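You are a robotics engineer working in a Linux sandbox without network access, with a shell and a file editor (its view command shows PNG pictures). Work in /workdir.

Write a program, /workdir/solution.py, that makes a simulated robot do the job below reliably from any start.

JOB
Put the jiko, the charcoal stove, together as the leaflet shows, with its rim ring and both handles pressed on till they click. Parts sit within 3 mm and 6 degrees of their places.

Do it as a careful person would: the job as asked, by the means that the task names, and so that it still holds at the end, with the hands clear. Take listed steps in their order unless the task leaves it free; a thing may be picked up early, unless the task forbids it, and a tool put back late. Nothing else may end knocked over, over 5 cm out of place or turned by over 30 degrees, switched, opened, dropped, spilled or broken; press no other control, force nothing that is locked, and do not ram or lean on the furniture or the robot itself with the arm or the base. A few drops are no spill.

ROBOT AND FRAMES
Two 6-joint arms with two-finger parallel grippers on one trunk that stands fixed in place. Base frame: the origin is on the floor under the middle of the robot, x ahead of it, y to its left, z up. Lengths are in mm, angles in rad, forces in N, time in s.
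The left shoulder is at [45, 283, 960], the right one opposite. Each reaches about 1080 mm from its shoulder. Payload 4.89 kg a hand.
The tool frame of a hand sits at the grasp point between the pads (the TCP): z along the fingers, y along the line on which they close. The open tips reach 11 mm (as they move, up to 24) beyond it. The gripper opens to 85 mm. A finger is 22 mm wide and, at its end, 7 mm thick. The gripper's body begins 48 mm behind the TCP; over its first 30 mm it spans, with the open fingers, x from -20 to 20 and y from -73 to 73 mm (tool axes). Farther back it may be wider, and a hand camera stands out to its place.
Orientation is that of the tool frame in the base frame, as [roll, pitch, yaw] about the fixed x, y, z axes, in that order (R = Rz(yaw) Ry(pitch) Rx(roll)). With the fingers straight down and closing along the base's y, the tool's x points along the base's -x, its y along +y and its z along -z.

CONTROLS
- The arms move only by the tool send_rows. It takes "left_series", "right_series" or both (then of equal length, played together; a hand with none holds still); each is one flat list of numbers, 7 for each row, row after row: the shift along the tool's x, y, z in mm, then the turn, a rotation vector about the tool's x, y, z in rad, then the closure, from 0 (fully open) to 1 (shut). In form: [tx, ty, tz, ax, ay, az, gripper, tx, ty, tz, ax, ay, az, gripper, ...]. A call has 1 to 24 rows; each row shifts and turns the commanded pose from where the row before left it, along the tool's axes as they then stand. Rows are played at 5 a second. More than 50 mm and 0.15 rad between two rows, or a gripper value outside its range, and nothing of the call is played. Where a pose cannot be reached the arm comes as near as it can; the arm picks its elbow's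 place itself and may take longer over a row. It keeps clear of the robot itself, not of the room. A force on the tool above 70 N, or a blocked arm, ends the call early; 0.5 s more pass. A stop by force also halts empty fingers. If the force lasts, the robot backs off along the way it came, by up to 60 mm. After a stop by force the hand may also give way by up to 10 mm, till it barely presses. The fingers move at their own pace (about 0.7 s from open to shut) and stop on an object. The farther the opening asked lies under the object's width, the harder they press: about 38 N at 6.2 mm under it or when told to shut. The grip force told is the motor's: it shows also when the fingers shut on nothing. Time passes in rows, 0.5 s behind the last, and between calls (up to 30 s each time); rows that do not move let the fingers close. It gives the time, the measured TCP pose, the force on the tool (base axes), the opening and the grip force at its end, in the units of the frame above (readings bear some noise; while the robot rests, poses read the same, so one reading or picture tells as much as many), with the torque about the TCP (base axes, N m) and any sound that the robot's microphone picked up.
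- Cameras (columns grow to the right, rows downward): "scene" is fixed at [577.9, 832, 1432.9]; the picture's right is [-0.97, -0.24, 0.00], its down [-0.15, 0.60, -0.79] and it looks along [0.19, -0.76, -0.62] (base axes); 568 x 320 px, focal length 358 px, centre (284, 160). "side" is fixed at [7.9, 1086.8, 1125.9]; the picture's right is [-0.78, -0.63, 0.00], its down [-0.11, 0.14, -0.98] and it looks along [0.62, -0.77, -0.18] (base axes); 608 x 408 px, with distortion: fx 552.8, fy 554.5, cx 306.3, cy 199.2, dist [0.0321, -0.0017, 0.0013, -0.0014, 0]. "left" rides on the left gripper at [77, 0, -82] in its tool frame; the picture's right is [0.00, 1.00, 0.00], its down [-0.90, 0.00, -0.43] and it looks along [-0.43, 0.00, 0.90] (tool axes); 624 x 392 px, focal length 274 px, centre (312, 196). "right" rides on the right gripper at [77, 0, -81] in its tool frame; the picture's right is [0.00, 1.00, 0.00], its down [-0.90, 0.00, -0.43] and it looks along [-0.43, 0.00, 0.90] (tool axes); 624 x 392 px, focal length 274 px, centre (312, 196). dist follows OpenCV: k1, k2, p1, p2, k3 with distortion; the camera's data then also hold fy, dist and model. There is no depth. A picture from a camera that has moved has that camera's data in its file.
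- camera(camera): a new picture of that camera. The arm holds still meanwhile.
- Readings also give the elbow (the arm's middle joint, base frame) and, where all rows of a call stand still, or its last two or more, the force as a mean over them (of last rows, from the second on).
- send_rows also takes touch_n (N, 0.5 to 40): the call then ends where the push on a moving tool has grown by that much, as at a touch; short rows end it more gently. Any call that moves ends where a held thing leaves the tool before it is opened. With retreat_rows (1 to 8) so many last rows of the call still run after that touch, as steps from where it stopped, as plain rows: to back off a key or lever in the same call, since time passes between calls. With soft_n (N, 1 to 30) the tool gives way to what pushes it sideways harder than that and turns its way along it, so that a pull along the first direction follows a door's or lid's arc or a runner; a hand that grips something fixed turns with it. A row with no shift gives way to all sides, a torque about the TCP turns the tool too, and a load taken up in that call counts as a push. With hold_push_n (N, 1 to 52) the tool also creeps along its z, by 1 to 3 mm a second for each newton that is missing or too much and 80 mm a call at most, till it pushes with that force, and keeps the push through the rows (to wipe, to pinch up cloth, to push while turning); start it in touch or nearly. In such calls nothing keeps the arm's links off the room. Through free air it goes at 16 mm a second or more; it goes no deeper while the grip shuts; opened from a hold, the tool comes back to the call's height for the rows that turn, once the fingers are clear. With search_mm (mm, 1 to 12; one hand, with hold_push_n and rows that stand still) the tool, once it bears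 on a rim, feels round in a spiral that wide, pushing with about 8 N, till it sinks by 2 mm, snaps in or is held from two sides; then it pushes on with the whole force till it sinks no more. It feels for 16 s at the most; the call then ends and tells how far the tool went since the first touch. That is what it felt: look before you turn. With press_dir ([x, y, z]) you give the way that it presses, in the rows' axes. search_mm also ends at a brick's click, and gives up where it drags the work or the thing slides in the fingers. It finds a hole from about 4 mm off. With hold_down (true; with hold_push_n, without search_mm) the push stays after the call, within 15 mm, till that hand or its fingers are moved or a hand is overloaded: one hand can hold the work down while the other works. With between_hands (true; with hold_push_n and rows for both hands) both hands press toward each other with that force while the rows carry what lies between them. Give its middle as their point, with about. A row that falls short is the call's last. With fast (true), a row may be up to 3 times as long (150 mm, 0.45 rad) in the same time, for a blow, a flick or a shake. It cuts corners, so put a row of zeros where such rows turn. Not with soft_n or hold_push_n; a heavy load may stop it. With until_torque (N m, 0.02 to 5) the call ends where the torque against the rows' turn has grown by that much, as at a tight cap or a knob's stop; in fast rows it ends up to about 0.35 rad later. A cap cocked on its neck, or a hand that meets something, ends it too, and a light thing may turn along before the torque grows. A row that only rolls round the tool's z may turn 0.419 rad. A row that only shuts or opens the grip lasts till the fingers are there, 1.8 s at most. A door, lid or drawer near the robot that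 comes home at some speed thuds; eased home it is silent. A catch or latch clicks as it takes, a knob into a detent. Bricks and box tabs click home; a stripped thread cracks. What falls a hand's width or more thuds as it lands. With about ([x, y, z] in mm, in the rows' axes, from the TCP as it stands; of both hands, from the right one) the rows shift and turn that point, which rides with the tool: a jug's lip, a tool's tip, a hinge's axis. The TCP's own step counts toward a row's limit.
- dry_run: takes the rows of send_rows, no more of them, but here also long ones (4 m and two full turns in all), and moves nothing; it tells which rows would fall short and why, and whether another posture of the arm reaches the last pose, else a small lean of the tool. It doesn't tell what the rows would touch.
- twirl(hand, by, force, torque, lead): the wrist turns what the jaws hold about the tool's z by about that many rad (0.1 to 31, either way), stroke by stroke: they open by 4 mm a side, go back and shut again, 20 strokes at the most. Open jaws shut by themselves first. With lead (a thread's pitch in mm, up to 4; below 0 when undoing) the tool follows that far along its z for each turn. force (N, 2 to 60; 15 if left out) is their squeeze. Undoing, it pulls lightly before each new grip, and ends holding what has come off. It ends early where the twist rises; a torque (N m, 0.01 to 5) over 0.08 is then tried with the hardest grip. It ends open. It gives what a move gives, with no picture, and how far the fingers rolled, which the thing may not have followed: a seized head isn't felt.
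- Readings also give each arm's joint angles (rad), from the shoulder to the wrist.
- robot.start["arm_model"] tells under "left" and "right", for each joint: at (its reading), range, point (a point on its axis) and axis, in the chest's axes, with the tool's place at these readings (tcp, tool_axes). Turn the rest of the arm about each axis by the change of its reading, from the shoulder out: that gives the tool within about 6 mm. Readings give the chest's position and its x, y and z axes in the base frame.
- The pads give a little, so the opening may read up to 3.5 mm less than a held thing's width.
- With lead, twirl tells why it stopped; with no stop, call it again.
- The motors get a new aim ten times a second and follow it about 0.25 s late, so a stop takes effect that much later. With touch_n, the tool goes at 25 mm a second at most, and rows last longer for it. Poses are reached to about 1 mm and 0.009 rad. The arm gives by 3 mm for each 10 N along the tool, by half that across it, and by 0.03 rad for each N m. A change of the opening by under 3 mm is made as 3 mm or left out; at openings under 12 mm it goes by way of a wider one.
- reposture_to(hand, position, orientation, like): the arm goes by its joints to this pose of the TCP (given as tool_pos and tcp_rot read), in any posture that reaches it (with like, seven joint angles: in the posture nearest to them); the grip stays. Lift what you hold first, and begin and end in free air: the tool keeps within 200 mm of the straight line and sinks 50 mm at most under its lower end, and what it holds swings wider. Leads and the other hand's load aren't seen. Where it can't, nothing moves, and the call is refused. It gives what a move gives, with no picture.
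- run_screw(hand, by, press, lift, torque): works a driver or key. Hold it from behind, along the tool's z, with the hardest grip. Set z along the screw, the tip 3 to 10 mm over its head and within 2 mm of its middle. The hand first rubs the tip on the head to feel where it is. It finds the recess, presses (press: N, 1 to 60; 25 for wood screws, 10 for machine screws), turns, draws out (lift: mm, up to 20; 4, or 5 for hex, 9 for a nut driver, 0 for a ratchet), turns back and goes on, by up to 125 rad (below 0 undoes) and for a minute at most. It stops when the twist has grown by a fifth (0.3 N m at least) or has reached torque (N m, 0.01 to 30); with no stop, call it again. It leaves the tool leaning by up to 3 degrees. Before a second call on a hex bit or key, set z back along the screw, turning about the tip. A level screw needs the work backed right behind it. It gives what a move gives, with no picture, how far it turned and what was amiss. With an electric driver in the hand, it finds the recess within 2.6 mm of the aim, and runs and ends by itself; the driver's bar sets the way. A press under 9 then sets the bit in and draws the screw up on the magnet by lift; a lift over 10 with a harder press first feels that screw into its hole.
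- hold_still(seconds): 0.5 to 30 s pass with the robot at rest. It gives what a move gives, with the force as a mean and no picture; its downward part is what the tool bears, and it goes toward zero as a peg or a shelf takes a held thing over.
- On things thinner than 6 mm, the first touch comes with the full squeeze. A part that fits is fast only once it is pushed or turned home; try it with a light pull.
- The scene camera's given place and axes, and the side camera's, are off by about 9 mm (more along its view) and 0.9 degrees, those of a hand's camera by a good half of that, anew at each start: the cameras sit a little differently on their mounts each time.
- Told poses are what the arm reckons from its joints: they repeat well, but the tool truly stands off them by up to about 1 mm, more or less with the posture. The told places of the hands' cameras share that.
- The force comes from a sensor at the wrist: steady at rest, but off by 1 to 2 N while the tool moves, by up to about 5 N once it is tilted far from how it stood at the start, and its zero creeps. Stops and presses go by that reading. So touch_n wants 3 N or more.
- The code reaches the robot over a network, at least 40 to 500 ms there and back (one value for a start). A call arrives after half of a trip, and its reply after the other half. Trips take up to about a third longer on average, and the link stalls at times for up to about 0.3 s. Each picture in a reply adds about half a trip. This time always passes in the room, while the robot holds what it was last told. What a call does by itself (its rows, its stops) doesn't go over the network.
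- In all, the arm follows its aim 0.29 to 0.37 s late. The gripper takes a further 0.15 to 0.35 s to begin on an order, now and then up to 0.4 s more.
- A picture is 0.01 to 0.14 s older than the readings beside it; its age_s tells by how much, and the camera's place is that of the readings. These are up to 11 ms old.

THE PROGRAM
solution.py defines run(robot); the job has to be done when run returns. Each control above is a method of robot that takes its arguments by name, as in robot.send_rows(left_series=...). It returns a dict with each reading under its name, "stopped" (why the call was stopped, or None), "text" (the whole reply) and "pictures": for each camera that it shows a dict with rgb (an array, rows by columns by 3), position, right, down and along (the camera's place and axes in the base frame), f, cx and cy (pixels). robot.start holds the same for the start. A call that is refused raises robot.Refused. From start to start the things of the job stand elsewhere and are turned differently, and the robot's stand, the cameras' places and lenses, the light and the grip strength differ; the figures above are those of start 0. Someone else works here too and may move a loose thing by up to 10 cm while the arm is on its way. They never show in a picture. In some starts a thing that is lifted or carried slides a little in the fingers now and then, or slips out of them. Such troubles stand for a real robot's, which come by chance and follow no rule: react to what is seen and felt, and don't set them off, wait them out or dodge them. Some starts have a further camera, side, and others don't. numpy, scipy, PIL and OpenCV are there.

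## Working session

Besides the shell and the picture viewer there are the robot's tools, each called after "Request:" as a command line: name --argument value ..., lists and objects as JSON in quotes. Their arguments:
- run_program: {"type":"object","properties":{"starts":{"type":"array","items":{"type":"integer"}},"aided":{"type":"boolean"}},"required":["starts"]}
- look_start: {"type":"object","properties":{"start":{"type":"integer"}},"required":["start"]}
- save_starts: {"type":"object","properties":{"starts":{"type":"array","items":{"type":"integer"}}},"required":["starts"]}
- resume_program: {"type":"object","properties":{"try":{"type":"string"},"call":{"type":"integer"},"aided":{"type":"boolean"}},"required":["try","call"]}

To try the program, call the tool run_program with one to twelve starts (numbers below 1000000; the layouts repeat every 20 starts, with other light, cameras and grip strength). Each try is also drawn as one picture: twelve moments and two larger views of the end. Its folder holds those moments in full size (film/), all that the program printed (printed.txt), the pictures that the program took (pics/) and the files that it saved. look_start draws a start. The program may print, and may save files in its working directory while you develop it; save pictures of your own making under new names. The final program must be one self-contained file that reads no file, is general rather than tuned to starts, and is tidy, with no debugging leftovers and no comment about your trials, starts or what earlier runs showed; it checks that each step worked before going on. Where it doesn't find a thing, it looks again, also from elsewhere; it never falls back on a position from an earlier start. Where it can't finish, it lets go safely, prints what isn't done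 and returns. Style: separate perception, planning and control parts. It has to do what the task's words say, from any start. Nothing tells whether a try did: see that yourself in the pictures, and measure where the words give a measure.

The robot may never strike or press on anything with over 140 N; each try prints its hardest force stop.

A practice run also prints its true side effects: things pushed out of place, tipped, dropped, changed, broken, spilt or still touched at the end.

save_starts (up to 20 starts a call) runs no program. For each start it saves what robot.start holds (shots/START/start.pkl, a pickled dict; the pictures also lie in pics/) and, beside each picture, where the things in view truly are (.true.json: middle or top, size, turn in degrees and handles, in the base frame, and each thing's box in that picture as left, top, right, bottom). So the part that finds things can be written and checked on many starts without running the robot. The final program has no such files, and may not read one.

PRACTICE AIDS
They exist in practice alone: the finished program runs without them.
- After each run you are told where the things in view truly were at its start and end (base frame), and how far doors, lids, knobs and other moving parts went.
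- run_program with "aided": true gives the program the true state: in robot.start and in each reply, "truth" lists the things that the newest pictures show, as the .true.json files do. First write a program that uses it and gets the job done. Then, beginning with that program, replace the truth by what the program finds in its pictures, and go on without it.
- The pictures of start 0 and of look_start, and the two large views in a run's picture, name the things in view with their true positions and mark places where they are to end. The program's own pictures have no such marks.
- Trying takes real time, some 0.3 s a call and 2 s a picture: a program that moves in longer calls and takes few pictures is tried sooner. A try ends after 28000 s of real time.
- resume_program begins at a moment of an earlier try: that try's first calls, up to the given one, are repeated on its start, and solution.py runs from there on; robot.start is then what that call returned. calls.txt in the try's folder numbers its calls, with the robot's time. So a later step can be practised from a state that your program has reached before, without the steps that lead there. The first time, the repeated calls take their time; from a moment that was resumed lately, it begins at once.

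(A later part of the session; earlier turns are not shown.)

```bash
cd /workdir && cat src/50_planning.py
```

```text
# =====================================================================================
# Planning: free paths, viewpoints, grips and hand-overs
# =====================================================================================

class Obstacles:
    """What one arm has to keep clear of: the table, the far side of the work area, things and the other arm.

    partner: the poses of the other arm's tool, if not the one that it has now.
    """

    def __init__(self, world, arm, without=(), partner=None):
        self.world, self.arm, self.table, self.far = world, arm, world.table, world.far
        other = world.other(arm)
        self.placed = [(thing.kind.shape, thing.pose, 0.0) for thing in world.besides(arm.load, *without)]
        self.placed += [(shape, place, 6.0) for tool in ([other.pose] if partner is None else partner)
                        for shape, place in other.shapes(tool)]

    def distance(self, points, far=30.0):
        flat = points.reshape(-1, 3)
        height = flat[:, 2] - self.table
        d = np.minimum(np.minimum(height, np.maximum(self.far - flat[:, 0], height - 300)), far)
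        for shape, place, extra in self.placed:
            near = np.flatnonzero(((flat - apply(place, shape.middle)) ** 2).sum(axis=1) < (shape.radius + far) ** 2)
            if len(near):
                d[near] = np.minimum(d[near], shape.distance(apply(inv(place), flat[near]), far + extra) - extra)
        return d.reshape(points.shape[:-1])

    def clearance(self, poses, width=None, carried=None):
        """For each tool pose, the smallest gap left by the hand, the carried points and the links."""
        poses = np.reshape(poses, (-1, 4, 4))
        points = hand_points(round(self.arm.width if width is None else width))
        if carried is not None:
            points = np.concatenate([points, carried])
        least = self.distance(apply_each(poses, points)).min(axis=1)
        for (a, b, radius), count in zip(self.arm.links(poses), (8, 5, 12, 6, 5, 4)):
            centres = a[:, None] + (b - a)[:, None] * np.linspace(0, 1, count)[:, None]
            least = np.minimum(least, self.distance(centres, radius + 40.0).min(axis=1) - radius - 10)
        return least


def arms_apart(world, arm, poses, partner=None, width=None):
    """The smallest gap between the arm at these tool poses and the other arm."""
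    obstacles = Obstacles(world, arm, world.things, partner)
    obstacles.table = -np.inf
    return obstacles.clearance(poses, width, carried_points(arm)).min()


def carried_points(arm):
    return None if arm.load is None else apply(arm.hold, arm.load.kind.shape.skin(8)[0])


def leg_length(a, b):
    """A length (mm) for a move between two sets of arm coordinates; a radian counts as 250 mm."""
    return np.hypot(np.linalg.norm(b[..., :3] - a[..., :3], axis=-1), 250 * np.linalg.norm(b[..., 3:] - a[..., 3:], axis=-1))


def leg_rows(arm, a, b, step):
    """The tool poses, one a row, of a leg that starts and ends gently."""
    for count in itertools.count(max(1, int(leg_length(a, b) / step))):
        pace = np.minimum(np.minimum(np.arange(count), np.arange(count)[::-1]) * 0.35 + 0.3, 1)
        poses = arm.tool_poses(a + np.outer(np.r_[0, np.cumsum(pace)] / pace.sum(), b - a))
        if (np.array([gap(p, q) for p, q in zip(poses, poses[1:])]) <= (step, step / 6)).all():
            return list(poses[1:])


def plan_route(obstacles, goal, margin=14.0):
    """A free path of the arm from where it is to the goal, as tool poses, or None."""
    arm = obstacles.arm
    carried = carried_points(arm)
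    start, end = arm.coordinates([arm.pose, goal])
    room = obstacles.clearance([arm.pose, goal], carried=carried) - 1.5
    least_slack = min(arm.slack([arm.pose, goal]).min(), 0) - 0.04

    def over_table(poses):
        return obstacles.world.margin(apply_each(np.array(poses), carried).mean(axis=1)).min()

    def free(a, b):
        line = np.linspace(a, b, int(leg_length(a, b) / 16) + 2)
        poses = arm.tool_poses(line)
        if arm.slack(poses).min() < least_slack:
            return False
        if carried is not None and over_table(poses) < min(over_table([arm.pose, goal]), 80) - 30:
            return False
        needed = np.minimum(np.minimum(room[0] + 0.1 * leg_length(line, start), room[1] + 0.1 * leg_length(line, end)), margin)
        return all((obstacles.clearance(poses[i::4], carried=carried) >= needed[i::4]).all() for i in range(min(4, len(line))))

    def lifted(point, height, back):
        inward = unit((arm.SHOULDER * arm.mirror.diagonal()[:3] - point[:3]) * [1, 1, 0])
        return np.r_[point[:3] + back * inward + max(0.0, height - point[2]) * Z, point[3:]]

    def detours():
        yield []
        for height, back in itertools.product(obstacles.table + np.array([130, 190, 250, 310, 380]), (0, 70)):
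            a, b = lifted(start, height, back), lifted(end, height, back)
            yield from ([a], [b], [a, b])
        dice = np.random.default_rng(0)
        for _ in range(120):
            height = obstacles.table + dice.uniform(200, 420)
            a, b = lifted(start, height, dice.uniform(0, 120)), lifted(end, height, dice.uniform(0, 120))
            middle = a + dice.uniform(0, 1, 6) * (b - a) + np.r_[dice.normal(0, (70, 110, 30)), dice.normal(0, 0.2, 3)]
            yield [a, middle, b][dice.integers(2):2 + dice.integers(2)]

    for vias in detours():
        legs = [(a, b) for a, b in zip([start, *vias], [*vias, end]) if leg_length(a, b) > 0.01]
        if all(free(a, b) for a, b in legs):
            return [p for a, b in legs for p in leg_rows(arm, a, b, 46 if arm.load is None else 32)] or [goal]
    return None


def plan_view(world, arm, targets, distance, earlier=(), elevations=(80, 60, 42), side=None, partner=None):
    """A path to a pose from which the hand's camera sees the target points.

    The view differs from the `earlier` directions of view; `side`, if given, is the level
    direction along which, either way, it should look if it can. Returns None if there is none.
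    """
    obstacles = Obstacles(world, arm, partner=partner)
    centre = targets.mean(axis=0)
    aim = turn(X, -9) @ inv(arm.mount)  # puts the target above the fingers in the picture
    choices = list(itertools.product((1.0, 1.3), elevations, range(0, 360, 20), range(0, 360, 45)))
    directions = np.array([-heading(azimuth) * np.cos(np.radians(up)) - Z * np.sin(np.radians(up))
                           for _, up, azimuth, _ in choices])
    poses = np.array([frame(centre - along * distance * scale, along, heading(azimuth + 90)) @ turn(Z, roll) @ aim
                      for (scale, _, azimuth, roll), along in zip(choices, directions)])
    cost = leg_length(arm.coordinates(poses), arm.coordinates(arm.pose)) + 800 * np.array([c[0] for c in choices])
    for along in earlier:
        cost += 25 * np.maximum(0, 55 - np.degrees(np.arccos(np.clip(directions @ along, -1, 1))))
    if side is not None:
        cost -= 900 * np.abs(directions @ side)
    blockers = [(shape, place) for shape, place, _ in obstacles.placed]
    found = []
    for i in (i for i in np.argsort(cost) if arm.slack(poses[i])[0] > 0.03):
        if len(found) >= 12 and (cost[i] > min(found)[0] or len(found) >= 150):
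            break
        if obstacles.clearance(poses[i])[0] > 18:
            eye = (poses[i] @ arm.mount)[:3, 3]
            seen = unblocked(blockers, eye, targets, 12.0).mean()
            found.append((cost[i] + 2500 * (1 - seen), i))
    for _, i in sorted(found)[:4]:
        path = plan_route(obstacles, poses[i])
        if path:
            return path
    return None


def survey_poses(arm, seed):
    """Tool poses from which one hand's camera sees its half of the table from all sides; a seed varies them."""
    poses, dice = [], np.random.default_rng(seed)
    for eye, target in (((600, 480), (790, 430)), ((740, 720), (790, 330)), ((890, 430), (720, 350)),
                        ((800, 270), (830, -30)), ((580, 160), (850, 20)), ((700, 70), (790, 430))):
        eye, target = (np.array([x, y * arm.outward, z]) for (x, y), z in ((eye, 1150.0), (target, 760.0)))
        if seed:
            eye, target = eye + dice.uniform(-60, 60, 3) * [1, 1, 0], target + dice.uniform(-120, 120, 3) * [1, 1, 0]
        poses.append(frame(eye, target - eye, np.cross(Z, target - eye)) @ inv(arm.mount))
    return [tool for tool in poses if arm.slack(tool)[0] > 0]


def strain(arm, poses):
    """A cost for each tool pose: endless out of reach, rising with the lean and toward the ends of the ranges."""
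    flat = np.reshape(poses, (-1, 4, 4))
    slack = arm.slack(flat)
    cost = np.arccos(np.clip(-flat[:, 2, 2], -1, 1)) + 6 * np.maximum(0.3 - slack, 0)
    return np.where(slack > 0.03, cost, np.inf).reshape(np.shape(poses)[:-2])


def crowding(room, least=1.2, enough=6.0):
    """A cost for the smallest of these gaps."""
    room = np.min(room)
    return 2 * max(enough - room, 0) / enough if room >= least else np.inf


def cheapest(costs, surcharge, tries=600):
    """The least total, and its index, of an array of costs and a surcharge that is slow to work out."""
    best = np.inf, None
    for flat in np.argsort(costs, axis=None)[:tries]:
        index = np.unravel_index(flat, costs.shape)
        if costs[index] >= best[0]:
            break
        best = min(best, (costs[index] + surcharge(*index), index), key=first)
    return best


class Handling:
    """What it costs one arm to handle a thing with each of some grips.

    The costs of reach come as arrays over the grips; those of room, which take longer, for one grip at a time.
    places: the poses through which the thing is taken, from where it is gripped to where it is let go.
    """

    def __init__(self, world, arm, thing, ways, places):
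        self.world, self.arm, self.thing, self.grips, self.places = world, arm, thing, ways, np.array(places)
        self.tools = np.array([grip.tool for grip in ways])
        self.obstacles = Obstacles(world, arm, [thing], partner=())
        self.taking_room = functools.cache(self.taking_room)

    def taking(self):
        poses = self.places[:, None] @ self.tools
        poses = np.concatenate([poses, poses[[0, -1]] @ shift(z=-STANDOFF)])
        return strain(self.arm, poses).max(axis=0) + [grip.cost for grip in self.grips]

    def own_room(self, n):
        """The gap between the open hand and the thing itself."""
        grip = self.grips[n]
        points = apply_each(grip.approach(), hand_points(round(grip.opening)))
        return self.thing.kind.shape.distance(points.reshape(-1, 3)).min() if grip.width else np.inf

    def taking_room(self, n):
        grip, clearance = self.grips[n], self.obstacles.clearance
        cost = crowding(clearance(self.places @ grip.tool, grip.width))
        for place in self.places[[0, -1]][:len(self.places)]:
            cost = cost if np.isinf(cost) else max(cost, crowding(clearance(place @ grip.approach(), grip.opening)))
        return cost if np.isinf(cost) else cost + crowding(self.own_room(n))

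    def seating(self, seat):
        """The costs of reach for each grip and each of the seat's poses."""
        poses = (self.world.body.pose @ seat.stations()[[0, -1], None] @ seat.poses)[:, None] @ self.tools[:, None]
        starts = self.arm.coordinates(self.places[0] @ self.tools)[:, None]
        travel = leg_length(starts, self.arm.coordinates(poses[0]).reshape(*poses.shape[1:3], 6)) / 700
        unfit = [[0 if grip.for_seating else np.inf] for grip in self.grips]
        return strain(self.arm, np.concatenate([poses, poses[1:] @ shift(z=-STANDOFF)])).max(axis=0) + travel + unfit

    def seating_room(self, seat, n, m):
        grip, places = self.grips[n], self.world.body.pose @ seat.stations() @ seat.poses[m]
        cost = crowding(self.obstacles.clearance(places[-1] @ grip.approach(), grip.opening), 0.5)
        if np.isfinite(cost):
            cost = max(cost, crowding(self.obstacles.clearance(places @ grip.tool, grip.width), 0.5))
        blockers = [(seat.kind.shape, np.eye(4)), (fingers_shape(round(grip.width)), grip.tool)]
        return cost + 0.7 * (not unblocked(blockers, (grip.tool @ self.arm.mount)[:3, 3], seat.tip[None], 14.0)[0])

    def best_seating(self, seat, n=0):
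        return cheapest(self.seating(seat)[n], functools.partial(self.seating_room, seat, n))


def plan_seating(world, arm, seat):
    """The pose, in the body's frame, in which the arm can seat its load as it holds it; or None."""
    index = Handling(world, arm, arm.load, [arm.grip], [arm.load.pose]).best_seating(seat)[1]
    return None if index is None else seat.poses[index]


def plan_pick(world, thing, seat):
    """An arm and a grip with which to seat the part or, failing that, to hand it over; or None."""
    handlings = [Handling(world, arm, thing, thing.kind.grips, [thing.pose]) for arm in world.arms]
    taking = np.array([handling.taking() for handling in handlings])

    def seating_room(a, n, m):
        cost = handlings[a].taking_room(n)
        return cost if np.isinf(cost) else cost + handlings[a].seating_room(seat, n, m)

    index = cheapest(taking[..., None] + [handling.seating(seat) for handling in handlings], seating_room, 3000)[1]
    if index is not None:
        return world.arms[index[0]], thing.kind.grips[index[1]]
    order = (np.unravel_index(flat, taking.shape) for flat in np.argsort(taking, axis=None)[:np.isfinite(taking).sum()])
    free = ((world.arms[a], thing.kind.grips[n]) for a, n in order if np.isfinite(handlings[a].taking_room(n)))
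    return next((choice for choice in itertools.islice(free, 40) if plan_handover(world, *choice, thing, seat)), None)


def plan_handover(world, giver, given, thing, seat):
    """Where to hold out a part that is held with the given grip, and the grip for the other hand; or None."""
    taker = world.other(giver)
    handling = Handling(world, taker, thing, [grip for grip in thing.kind.grips if grip.for_seating], [thing.pose])
    seating = handling.seating(seat)
    spread_of_hands = np.arccos(np.clip(handling.tools[:, :3, 2] @ given.tool[:3, 2], -1, 1))
    costs = seating.min(axis=1) + [grip.cost for grip in handling.grips] + np.abs(spread_of_hands - 1.7)
    meetings = {}

    def surcharge(n):
        grip = handling.grips[n]
        points = apply_each(inv(given.tool) @ grip.approach(), hand_points(round(grip.opening))).reshape(-1, 3)
        cost = crowding(hand_shape(round(given.opening)).distance(points), 3, 10)
        if np.isfinite(cost):
            cost += crowding(handling.own_room(n))
        if np.isfinite(cost):
            cost += cheapest(seating[n], functools.partial(handling.seating_room, seat, n))[0] - seating[n].min()
        if np.isfinite(cost):
            meetings[n] = plan_meeting(world, thing, {giver: given, taker: grip})
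            cost += 0 if meetings[n] is not None else np.inf
        return cost

    index = cheapest(costs, surcharge, 150)[1]
    return None if index is None else (meetings[index[0]], handling.grips[index[0]])


def plan_meeting(world, thing, hands):
    """A pose of the part, low over the table, at which both arms can hold it with their grips; or None."""
    left, right = (hands[arm].tool[:3, 2] for arm in world.arms)
    into_v = inv(frame(thing.kind.shape.middle, right - left, right + left + 1e-3))
    spots = itertools.product(world.top.low[0] + np.array([110, 190]), range(-360, 361, 90), world.table + np.array([130, 200, 280]))
    turns = [turn(Z, yaw) @ turn(Y, pitch) @ turn(X, roll) @ frame((0, 0, 0), Y, -Z) @ into_v
             for yaw, pitch, roll in itertools.product((0, -30, 30), (0, -30, -60), (0, -20, 20))]
    places = (np.array([pose(spot) for spot in spots])[:, None] @ turns).reshape(-1, 4, 4)
    costs = sum(strain(arm, places[:, None] @ grip.approach()[[0, -1]]).max(axis=1) for arm, grip in hands.items())
    obstacles = {arm: Obstacles(world, arm, [thing], partner=()) for arm in hands}
    skin = thing.kind.shape.skin(8)[0]

    def room(i):
        for arm, grip in hands.items():
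            if obstacles[arm].clearance(places[i] @ grip.approach(), grip.opening, apply(inv(grip.tool), skin)).min() < 16:
                return np.inf
        return 0 if links_apart({arm: places[i] @ grip.tool for arm, grip in hands.items()}) > 25 else np.inf

    index = cheapest(costs + (places[:, 2, 3] - world.table) / 100, room, 120)[1]
    return None if index is None else places[index]


def links_apart(tools):
    """The smallest gap between the links of the two arms with their tools at these poses."""
    balls = [np.concatenate([np.insert(np.linspace(a[0], b[0], 8), 3, radius, axis=1) for a, b, radius in arm.links(tool)])
             for arm, tool in tools.items()]
    return (np.linalg.norm(balls[0][:, None, :3] - balls[1][:, :3], axis=2) - balls[0][:, 3:] - balls[1][:, 3]).min()


def plan_hands(world, thing, ways, places, count):
    """Grips, by arm, for one hand or for two on opposite sides that follow a thing through the places; or None."""
    handlings = [Handling(world, arm, thing, ways, places) for arm in world.arms]
    costs = np.array([handling.taking() for handling in handlings])
    if count == 1:
        index = cheapest(costs, lambda a, n: handlings[a].taking_room(n))[1]
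        return None if index is None else {world.arms[index[0]]: ways[index[1]]}
    points = np.array([grip.point[:2] for grip in ways])
    pairs = np.array([(n, m) for n in np.flatnonzero(np.isfinite(costs[0]))
                      for m in np.flatnonzero(np.isfinite(costs[1]) & (np.abs(points + points[n]).max(axis=1) < 1))], int).reshape(-1, 2)

    def room(i):
        n, m = pairs[i]
        cost = handlings[0].taking_room(n) + handlings[1].taking_room(m)
        for place in places if np.isfinite(cost) else ():
            apart = arms_apart(world, world.arms[0], place @ ways[n].approach()[[0, -1]], [place @ ways[m].tool], ways[n].opening)
            cost = max(cost, crowding(apart, 8, 20))
        return cost

    index = cheapest(costs[0, pairs[:, 0]] + costs[1, pairs[:, 1]], room, 3000)[1]
    return None if index is None else {arm: ways[n] for arm, n in zip(world.arms, pairs[index])}


def plan_stand(world):
    """Where the body should stand: near the robot, its mouth toward it and room all round. None if it does."""
    body = world.body
    obstacles = Obstacles(world, world.arms[0], [body], partner=())
    obstacles.table = -np.inf
    runway = Shape(box(-45, 45, -300, -105, 4, 60)).skin(15)[0]
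    points = np.concatenate([BODY_SHAPE.skin(15)[0], runway])

    def distance_cost(place):
        return (abs(place[0, 3] - world.top.low[0] - 215) + 0.4 * abs(place[1, 3])
                + 2 * max(abs(wrap(bearing(place[:3, 0]) + 90)) - 8, 0))

    def room_cost(place):
        room = obstacles.distance(apply(place, points), 60.0).min()
        return 2 * (60 - room) if room > 8 else np.inf

    places = [shift(world.top.low[0] + x, y, world.table) @ turn(Z, -90)
              for x in range(190, 320, 25) for y in range(-220, 221, 20)]
    cost, index = cheapest(np.array([distance_cost(place) for place in places]), lambda i: room_cost(places[i]))
    return None if distance_cost(body.pose) + room_cost(body.pose) <= cost + 40 else places[index[0]]


def plan_carry(world, goal):
    """Poses that take the body to the goal, or as far toward it as one grip allows, and the two grips; or None."""
    start = world.body.pose
    obstacles = Obstacles(world, world.arms[0], [world.body], partner=())
    obstacles.table = -np.inf
    skin = BODY_SHAPE.skin(15)[0]
    rotation = wrap(bearing(goal[:3, 0]) - bearing(start[:3, 0]))
    for most, share in itertools.product((100, 65, 45, 25, 0), (1.0, 0.5)):
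        degrees, move = np.clip(rotation, -most, most), share * (goal[:3, 3] - start[:3, 3])
        count = int(max(abs(degrees) / 4, np.linalg.norm(move) / 10)) + 2
        places = np.array([pose(s * move) @ start @ turn(Z, s * degrees) for s in np.linspace(0, 1, count)])
        room = obstacles.distance(apply_each(places, skin)).min(axis=1)
        if room.min() > min(room[0] - 1, 5):
            hands = plan_hands(world, world.body, BODY.grips, places[[0, count // 2, -1]], 2)
            if hands:
                return places, hands
    return None


def plan_exit(world, arm):
    """The tool pose to which a part is drawn clear of where it lay: upward, or along itself out of a socket."""
    obstacles, carried = Obstacles(world, arm), carried_points(arm)
    axes = arm.load.pose[:3, :3].T
    exits = [np.array([pose(way * share) @ arm.pose for share in (0.1, 0.2, 0.4, 0.7, 1.0)])
             for way in (45 * Z, 45 * axes[2], 45 * Z - 25 * arm.pose[:3, 2], -150 * axes[1] + 3 * Z)]
    merits = [obstacles.clearance(poses, carried=carried).min() - 1.5 * i - 100 * (arm.slack(poses).min() < 0)
              for i, poses in enumerate(exits)]
    return exits[np.argmax(merits)][-1]


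def plan_set_down(world, arm):
    """A tool pose, turned as now, that holds the load just over a free spot of the table; or None."""
    obstacles, carried = Obstacles(world, arm), carried_points(arm)
    lowest = apply(arm.pose, np.concatenate([carried, hand_points(round(arm.width))]))[:, 2].min()
    moves = np.array(list(itertools.product(range(-240, 241, 30), range(-450, 451, 30), [world.table + 25 - lowest])))
    poses = np.array([pose(move) @ arm.pose for move in moves])
    safe = (world.margin(arm.load.middle + moves) > arm.load.kind.shape.radius + 30) & (arm.slack(poses) > 0.03)
    index = cheapest(np.where(safe, np.linalg.norm(moves[:, :2], axis=1), np.inf),
                     lambda i: 0 if obstacles.clearance(poses[i], carried=carried)[0] > 14 else np.inf)[1]
    return None if index is None else poses[index]
```

```bash
cd /workdir && cat src/60_control.py src/70_job.py
```

```text
# =====================================================================================
# Control: the only part that talks to the robot
# =====================================================================================

class Driver:
    """Plays tool paths, works the grippers and keeps the arms' readings up to date."""

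    def __init__(self, robot):
        self.robot = robot
        self.arms = [Arm("left"), Arm("right")]
        self.clicks = 0
        self.read(robot.start)
        for arm in self.arms:
            arm.closure = float(np.clip(1 - arm.width / FULL_OPENING, 0, 1))
            photo = self.photo(arm)
            arm.mount = inv(arm.pose) @ frame(photo["position"], photo["along"], photo["right"])

    def read(self, reply):
        for arm in self.arms:
            arm.pose = pose(reply[f"{arm.side}_tool_pos"],
                            Rotation.from_euler("xyz", reply[f"{arm.side}_tcp_rot"]).as_matrix())
            arm.width = float(np.clip(reply[f"{arm.side}_width"], 0, FULL_OPENING))
            arm.force = np.array(reply[f"{arm.side}_force"], float)
            if arm.load is not None:
                arm.load.pose = arm.pose @ arm.hold
        self.clicks += any(word in str(reply.get("heard", "")) for word in ("snap", "click"))

    def photo(self, arm):
        return self.robot.camera(camera=arm.side)["pictures"][arm.side]

    def play(self, paths, **options):
        """Runs each arm through its tool poses, one a row. Returns why it stopped early, or None."""
        count = max(map(len, paths.values()))
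        rows = {}
        for arm, poses in paths.items():
            poses = [arm.pose, *poses, *[poses[-1]] * (count - len(poses))]
            rows[arm] = [[*untwist(inv(a) @ b), arm.closure] for a, b in zip(poses, poses[1:])]
        for begin in range(0, count, 24):
            series = {f"{arm.side}_series": [float(v) for row in rows[arm][begin:begin + 24] for v in row] for arm in rows}
            try:
                reply = self.robot.send_rows(**series, **options)
            except self.robot.Refused as refusal:
                raise Setback(f"a move was refused: {refusal}") from None
            self.read(reply)
            for arm in self.arms:
                if arm.load is not None and not arm.grip.is_filled(arm.width):
                    raise Setback(f"the {arm.load.kind.name} left the {arm.side} hand")
            if reply["stopped"]:
                return reply["stopped"]
        return None

    def set_openings(self, widths):
        """Opens or shuts the hands, given by arm, and waits for the fingers."""
        closures = {arm: float(np.clip(1 - width / FULL_OPENING, 0, 1)) for arm, width in widths.items()}
        changed = [arm for arm in closures if abs(closures[arm] - arm.closure) > 0.01]
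        for arm in changed:
            arm.closure = closures[arm]
        if changed:
            self.play({arm: [arm.pose] * 4 for arm in changed})

    def slide(self, goals, step=10.0, touch=None):
        """Moves straight to the goals, at most `step` mm a row. With `touch` (N) it stops at a touch."""
        gaps = np.array([gap(arm.pose, goal) for arm, goal in goals.items()])
        count = int(max(gaps[:, 0].max() / step, gaps[:, 1].max() / min(step / 2, 6))) + 1
        paths = {arm: [blend(arm.pose, goal, min(i + 1, count) / count) for i in range(count + 1)] for arm, goal in goals.items()}
        return self.play(paths, **({"touch_n": touch} if touch else {}))

    def settle(self, arm, goal, point=(0, 0, 0), touch=6.0):
        """Moves straight to a goal close by, then takes up what a point of the tool's frame is still off."""
        stopped = self.slide({arm: goal}, touch=touch) if gap(arm.pose, goal)[1] > 0.6 else None
        for _ in range(3):
            miss = apply(goal, point) - apply(arm.pose, point)
            if stopped or np.linalg.norm(miss) < 0.35:
                break
            stopped = self.slide({arm: pose(miss) @ arm.pose}, touch=touch)
        if stopped:
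            raise Setback(f"the {arm.side} hand met something: {stopped}")

    def follow(self, arm, path):
        """Runs through a path in free air and comes to rest at its end."""
        stopped = self.play({arm: [*path, path[-1]]})
        if not stopped and gap(arm.pose, path[-1])[0] > 2.5:
            stopped = self.slide({arm: path[-1]})
        if stopped:
            raise Setback(f"the {arm.side} arm was stopped on its way: {stopped}")

    def press(self, arms, way, most):
        """Pushes along a direction, a little harder at a time, till it clicks or each hand gives `most` N; then lets up."""
        clicks, free = self.clicks, {arm: arm.force for arm in arms}

        def pushes():
            return {arm: (free[arm] - arm.force) @ way for arm in arms}

        for _ in range(14):
            going = [arm for arm, push in pushes().items() if push < most]
            if self.clicks > clicks or not going or self.slide({arm: pose(2.5 * way) @ arm.pose for arm in going}):
                break
        self.slide({arm: pose(-way * (max(push, 0) / STIFFNESS + 1.5)) @ arm.pose for arm, push in pushes().items()})
        return self.clicks > clicks


# =====================================================================================
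# The job
# =====================================================================================

ATTEMPTS = 10  # for each step
CLOSE_ENOUGH = (2.2, 4.0)  # mm and degrees between a part and its place


class Job:
    """Works through the leaflet. A step that meets a setback is taken up again from how things then stand."""

    def __init__(self, robot):
        self.driver = Driver(robot)
        self.arms = self.driver.arms
        self.world = World(self.arms)
        self.surveys = itertools.count()

    # ----- moving through free air

    def park(self, arm):
        goal = pose((600, 520 * arm.outward, 1090), DOWN)
        if arm.load is None and gap(arm.pose, goal)[0] > 10:
            path = plan_route(Obstacles(self.world, arm), goal)
            if path:
                self.driver.follow(arm, path)

    def go(self, arm, goal, then=()):
        """Takes the tool to the goal. The other arm makes way if need be, also for the poses that come then."""
        other = self.world.other(arm)
        if arms_apart(self.world, arm, [goal, *then]) < 14:
            self.park(other)
        path = plan_route(Obstacles(self.world, arm), goal)
        if path is None:
            self.park(other)
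            path = plan_route(Obstacles(self.world, arm), goal) or plan_route(Obstacles(self.world, arm), goal, 5.0)
        if path is None:
            raise Setback(f"there is no free way for the {arm.side} arm")
        self.driver.follow(arm, path)

    def back_out(self, arms, distance=STANDOFF):
        self.driver.slide({arm: arm.pose @ shift(z=-distance) for arm in arms}, step=15.0, touch=12.0)

    # ----- looking

    def picture(self, arm):
        return Picture(self.driver.photo(arm), arm, self.arms)

    def survey(self):
        """Pictures of the whole table, from other places each time."""
        pictures, seed = [], next(self.surveys)
        for arm in self.arms:
            for tool in survey_poses(arm, seed):
                self.go(arm, tool)
                pictures.append(self.picture(arm))
        return pictures

    def views(self, targets, distance, count=2):
        """Pictures of the target points from different sides, by the nearer hand that is free."""
        centre = targets.mean(axis=0)
        arms = sorted((arm for arm in self.arms if arm.load is None), key=lambda arm: -arm.outward * centre[1])
        pictures = []
        for _ in range(count):
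            earlier = [unit(centre - picture.camera[:3, 3]) for picture in pictures]
            for arm in arms:
                path = plan_view(self.world, arm, targets, distance, earlier)
                if path:
                    self.driver.follow(arm, path)
                    pictures.append(self.picture(arm))
                    break
        if not pictures:
            raise Setback("there is no free place to look from")
        return pictures

    def watch(self, holder, seat, poses):
        """Brings the free hand's camera to see the seat's opening from the side while the holder is at the poses."""
        world, arm = self.world, self.world.other(holder)
        targets = apply(world.body.pose @ seat.poses[0], seat.tip + np.outer(seat.entry + np.array([0, 10, 25, 45]), -seat.way))
        ahead = unit(targets[0] - (holder.pose @ holder.mount)[:3, 3])
        distance = 170 + 0.6 * seat.kind.shape.radius
        path = plan_view(world, arm, targets, distance, [ahead], (50, 35, 20), unit(np.cross(ahead, Z)), [holder.pose, *poses])
        if path:
            self.driver.follow(arm, path)

    def find_body(self):
        for distance in (300, 360):
            if self.world.locate_body(self.views(self.world.body.points(), distance, 3)):
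                return
        raise Setback("the body is not to be seen")

    def fetch(self, kind):
        """A loose part of this kind, measured from close by, and the pictures of it."""
        world = self.world
        if not world.loose(kind):
            world.look_for([kind], self.survey())
        if not world.loose(kind):
            raise Setback(f"no {kind.name} is to be seen")
        thing = min(world.loose(kind), key=lambda thing: np.linalg.norm(thing.middle - world.body.middle))
        for _ in range(3):
            believed = thing.middle
            pictures = self.views(thing.points(), 150 + 0.8 * kind.shape.radius)
            if not world.locate(thing, pictures):
                break
            if np.linalg.norm(thing.middle - believed) < 25:
                return thing, pictures
        world.things.remove(thing)
        world.look_for([kind], self.views(thing.points(), 340, 3), thing.middle, 260.0)
        raise Setback(f"the {kind.name} was not where it was last seen")

    # ----- gripping

    def close_in(self, thing, hands, earlier=()):
        """Grips a thing with the hands (a grip for each arm), after a last look from close by."""
        world, driver = self.world, self.driver
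        driver.set_openings({arm: grip.opening for arm, grip in hands.items()})
        self.stand_off(thing, hands)
        pictures = [self.picture(arm) for arm in hands]
        believed = thing.pose
        if not world.track(thing, pictures):
            raise Setback(f"the {thing.kind.name} has been moved")
        moved = np.linalg.norm(thing.middle - apply(believed, thing.kind.shape.middle))
        if moved > 8:
            raise Setback(f"the {thing.kind.name} has been moved")
        world.move(thing, believed)
        world.refine([thing], [*pictures, *earlier])
        for arm, grip in hands.items():
            driver.settle(arm, thing.pose @ grip.tool @ shift(z=-28))
        driver.slide({arm: thing.pose @ grip.tool for arm, grip in hands.items()}, step=5.0, touch=4.5)
        if any(gap(arm.pose, thing.pose @ grip.tool)[0] > 3.5 for arm, grip in hands.items()):
            self.back_out(hands)
            raise Setback(f"a finger met something on its way to the {thing.kind.name}")
        driver.set_openings(dict.fromkeys(hands, 0.0))
        if not all(grip.is_filled(arm.width) and arm.width < grip.width + 5 for arm, grip in hands.items()):
            self.let_go(hands)
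            raise Setback(f"the {thing.kind.name} was not gripped as meant")

    def stand_off(self, thing, hands):
        """Brings the hands to where they stand off before their grips."""
        for arm, grip in hands.items():
            self.go(arm, thing.pose @ grip.approach()[-1], thing.pose @ grip.approach())

    def let_go(self, hands):
        """Opens the hands, a little at first so that what they held settles gently, and draws them back."""
        for arm in hands:
            arm.load = None
        self.driver.set_openings({arm: min(grip.width + 5, grip.opening) for arm, grip in hands.items()})
        self.driver.set_openings({arm: grip.opening for arm, grip in hands.items()})
        self.back_out(hands)

    def take_up(self, arm, thing, grip):
        arm.load, arm.grip = thing, copy.copy(grip)

    def pick(self, seat):
        """Takes up a part for the seat. Gives the arm that holds it."""
        thing, pictures = self.fetch(seat.kind)
        choice = plan_pick(self.world, thing, seat)
        if choice is None:
            raise Setback(f"no grip reaches the {thing.kind.name}")
        arm, grip = choice
        self.close_in(thing, {arm: grip}, pictures)
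        self.take_up(arm, thing, grip)
        if self.driver.slide({arm: plan_exit(self.world, arm)}, step=6.0, touch=18.0):
            self.let_go({arm: grip})
            raise Setback(f"the {thing.kind.name} is caught on something")
        self.world.track(thing, [self.picture(arm)])
        return arm

    def hand_over(self, giver, seat):
        """Passes the load to the other hand, in a grip with which it can be seated. Gives that arm."""
        thing, given, taker = giver.load, giver.grip, self.world.other(giver)
        plan = plan_handover(self.world, giver, given, thing, seat)
        if plan is None:
            self.set_down(giver)
            raise Setback(f"the {thing.kind.name} can't be seated as it is held")
        place, grip = plan
        self.go(giver, place @ given.tool)
        self.close_in(thing, {taker: grip}, [self.picture(giver)])
        self.take_up(taker, thing, grip)
        self.let_go({giver: given})
        return taker

    def set_down(self, arm):
        """Puts the load on a free spot of the table."""
        goal = plan_set_down(self.world, arm)
        if goal is not None:
            self.go(arm, goal)
        self.driver.slide({arm: shift(z=-60) @ arm.pose}, step=4.0, touch=4.0)
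        self.let_go({arm: arm.grip})

    # ----- the steps

    def read_scene(self):
        self.world.read_scene(self.survey())
        if self.world.body is None:
            raise Setback("the body is not to be seen")

    def stand_body(self):
        """Carries the body, with both hands, to where its mouth faces the robot and all of it is in reach."""
        world = self.world
        for _ in range(6):
            goal = plan_stand(world)
            plan = None if goal is None else plan_carry(world, goal)
            if plan is None:
                return
            places, hands = plan
            self.close_in(world.body, hands)
            places = pose(world.body.pose[:3, 3] - places[0][:3, 3]) @ places
            holds = {arm: inv(places[0]) @ arm.pose for arm in hands}
            lifts = np.r_[2, 5, 8, np.full(len(places) + 1, 11.0)]
            stages = [places[0]] * 3 + [*places, places[-1]]
            self.driver.play({arm: [shift(z=lift) @ place @ hold for lift, place in zip(lifts, stages)] for arm, hold in holds.items()})
            self.driver.slide({arm: shift(z=-11) @ arm.pose for arm in hands}, step=2.5)
            arm = self.arms[0]
            world.move(world.body, arm.pose @ inv(holds[arm]))
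            self.let_go(hands)
            if not world.track(world.body, [self.picture(arm) for arm in hands]):
                self.find_body()

    def measure_load(self, arm):
        """Measures the held part and the body against each other."""
        world, thing = self.world, arm.load
        pictures = [self.picture(arm), self.picture(world.other(arm))]
        if not world.track(world.body, pictures):
            raise Setback("the body has been moved")
        if not world.track(thing, pictures):
            raise Setback(f"the {thing.kind.name} is not to be seen in the hand")
        world.refine([thing, world.body], pictures)

    def insert(self, arm, seat, place):
        """Eases the held part into its seat, to the given pose in the body's frame, and lets go of it."""
        world, driver, thing = self.world, self.driver, arm.load

        def tool(back, above=0.0):
            return world.body.pose @ seat.before(back, above) @ place @ arm.grip.tool

        def tip():
            return apply(arm.hold, seat.tip)

        def way():
            return world.body.pose[:3, :3] @ seat.way

        def short_by():
            return (apply(tool(0), tip()) - apply(arm.pose, tip())) @ way()

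        self.go(arm, tool(seat.entry + 10, HOVER), [tool(seat.short)])
        self.watch(arm, seat, [tool(seat.short), tool(seat.short) @ shift(z=-STANDOFF)])
        self.measure_load(arm)
        if np.any(np.greater(gap(arm.pose, tool(seat.entry + 10, HOVER)), (15, 8))):
            raise Setback(f"the {thing.kind.name} has shifted")
        for _ in range(3):
            driver.settle(arm, tool(seat.entry + 10), tip())
            self.measure_load(arm)
            driver.settle(arm, tool(seat.entry + 5), tip())
            driver.slide({arm: pose((short_by() + 2) * way()) @ arm.pose}, step=4.0, touch=4.5)
            if short_by() < seat.entry - 6:
                break
            driver.slide({arm: pose(-14 * way()) @ arm.pose})
        else:
            raise Setback(f"the {thing.kind.name} did not find its opening")
        if short_by() > seat.short + 2.5:
            driver.slide({arm: pose((short_by() + 2) * way()) @ arm.pose}, step=3.0, touch=5.0)
        if seat.hands == 1:
            thing.clicked = driver.press([arm], way(), 28.0)
        self.let_go({arm: arm.grip})
        thing.seat = seat
        thing.pose = world.body.pose @ place

    def press_home(self, thing):
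        """Presses a part with the shut finger tips till it clicks."""
        seat, driver = thing.seat, self.driver
        hands = plan_hands(self.world, thing, seat.presses, [thing.pose], seat.hands)
        if hands is None:
            raise Setback(f"the {thing.kind.name} is out of reach for pressing")
        driver.set_openings(dict.fromkeys(hands, 0.0))
        self.stand_off(thing, hands)
        for arm, grip in hands.items():
            driver.settle(arm, shift(z=12) @ thing.pose @ grip.tool)
            driver.slide({arm: shift(z=-18) @ arm.pose}, step=2.5, touch=3.5)
        thing.clicked = driver.press(list(hands), -Z, 28.0)
        self.back_out(hands)

    def inspect(self, thing, pictures):
        """Whether the pictures show the part in its place."""
        world = self.world
        if not (world.track(world.body, pictures) and world.track(thing, pictures)):
            return False
        world.refine([thing, world.body], pictures)
        return np.all(np.less_equal(world.error(thing), CLOSE_ENOUGH))

    def check(self, thing):
        """Makes sure by eye that a part is in its place. One that is not counts as loose again."""
        if self.inspect(thing, [self.picture(arm) for arm in self.arms]):
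            return
        self.find_body()
        if not self.inspect(thing, self.views(thing.points(), 170 + 0.8 * thing.kind.shape.radius, 3)):
            thing.seat, thing.clicked = None, False
            raise Setback(f"the {thing.kind.name} is not in its place")

    def fill(self, seat):
        """Takes the step of the leaflet that fills this seat, or what is left of it."""
        world = self.world
        if world.occupant(seat) is None:
            arm = next((arm for arm in self.arms if arm.load is not None), None) or self.pick(seat)
            place = plan_seating(world, arm, seat)
            if place is None:
                arm = self.hand_over(arm, seat)
                place = plan_seating(world, arm, seat)
            if place is None:
                raise Setback(f"the {seat.kind.name} can't be seated as it is held")
            self.insert(arm, seat, place)
        thing = world.occupant(seat)
        self.check(thing)
        if seat.presses and not thing.clicked:
            self.press_home(thing)
            self.check(thing)
            if not thing.clicked:
                raise Setback(f"the {thing.kind.name} did not click")

    def recover(self):
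        """After a setback: a part that has left its hand is taken to lie under where it was."""
        for arm in self.arms:
            if arm.load is not None and not arm.grip.is_filled(arm.width):
                thing, arm.load = arm.load, None
                thing.pose = shift(z=self.world.table - thing.points(300)[:, 2].min()) @ thing.pose

    def attempt(self, step, *arguments):
        """Tries a step till it works. Gives the last setback if it never does."""
        trouble = None
        for _ in range(ATTEMPTS):
            try:
                return step(*arguments)
            except Setback as setback:
                trouble = setback
                self.recover()
        return trouble

    def run(self):
        steps = [("finding the stove", self.read_scene), ("standing the body within reach", self.stand_body),
                 *((f"fitting the {seat.kind.name}", functools.partial(self.fill, seat)) for seat in SEATS)]
        for number, (_, step) in enumerate(steps):
            trouble = self.attempt(step)
            if trouble:
                print(f"Not done: {', '.join(name for name, _ in steps[number:])}. Last setback: {trouble}.")
                break
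        for arm in self.arms:
            if arm.load is not None:
                self.attempt(self.set_down, arm)
        for arm in self.arms:
            self.attempt(self.park, arm)


def run(robot):
    Job(robot).run()
```

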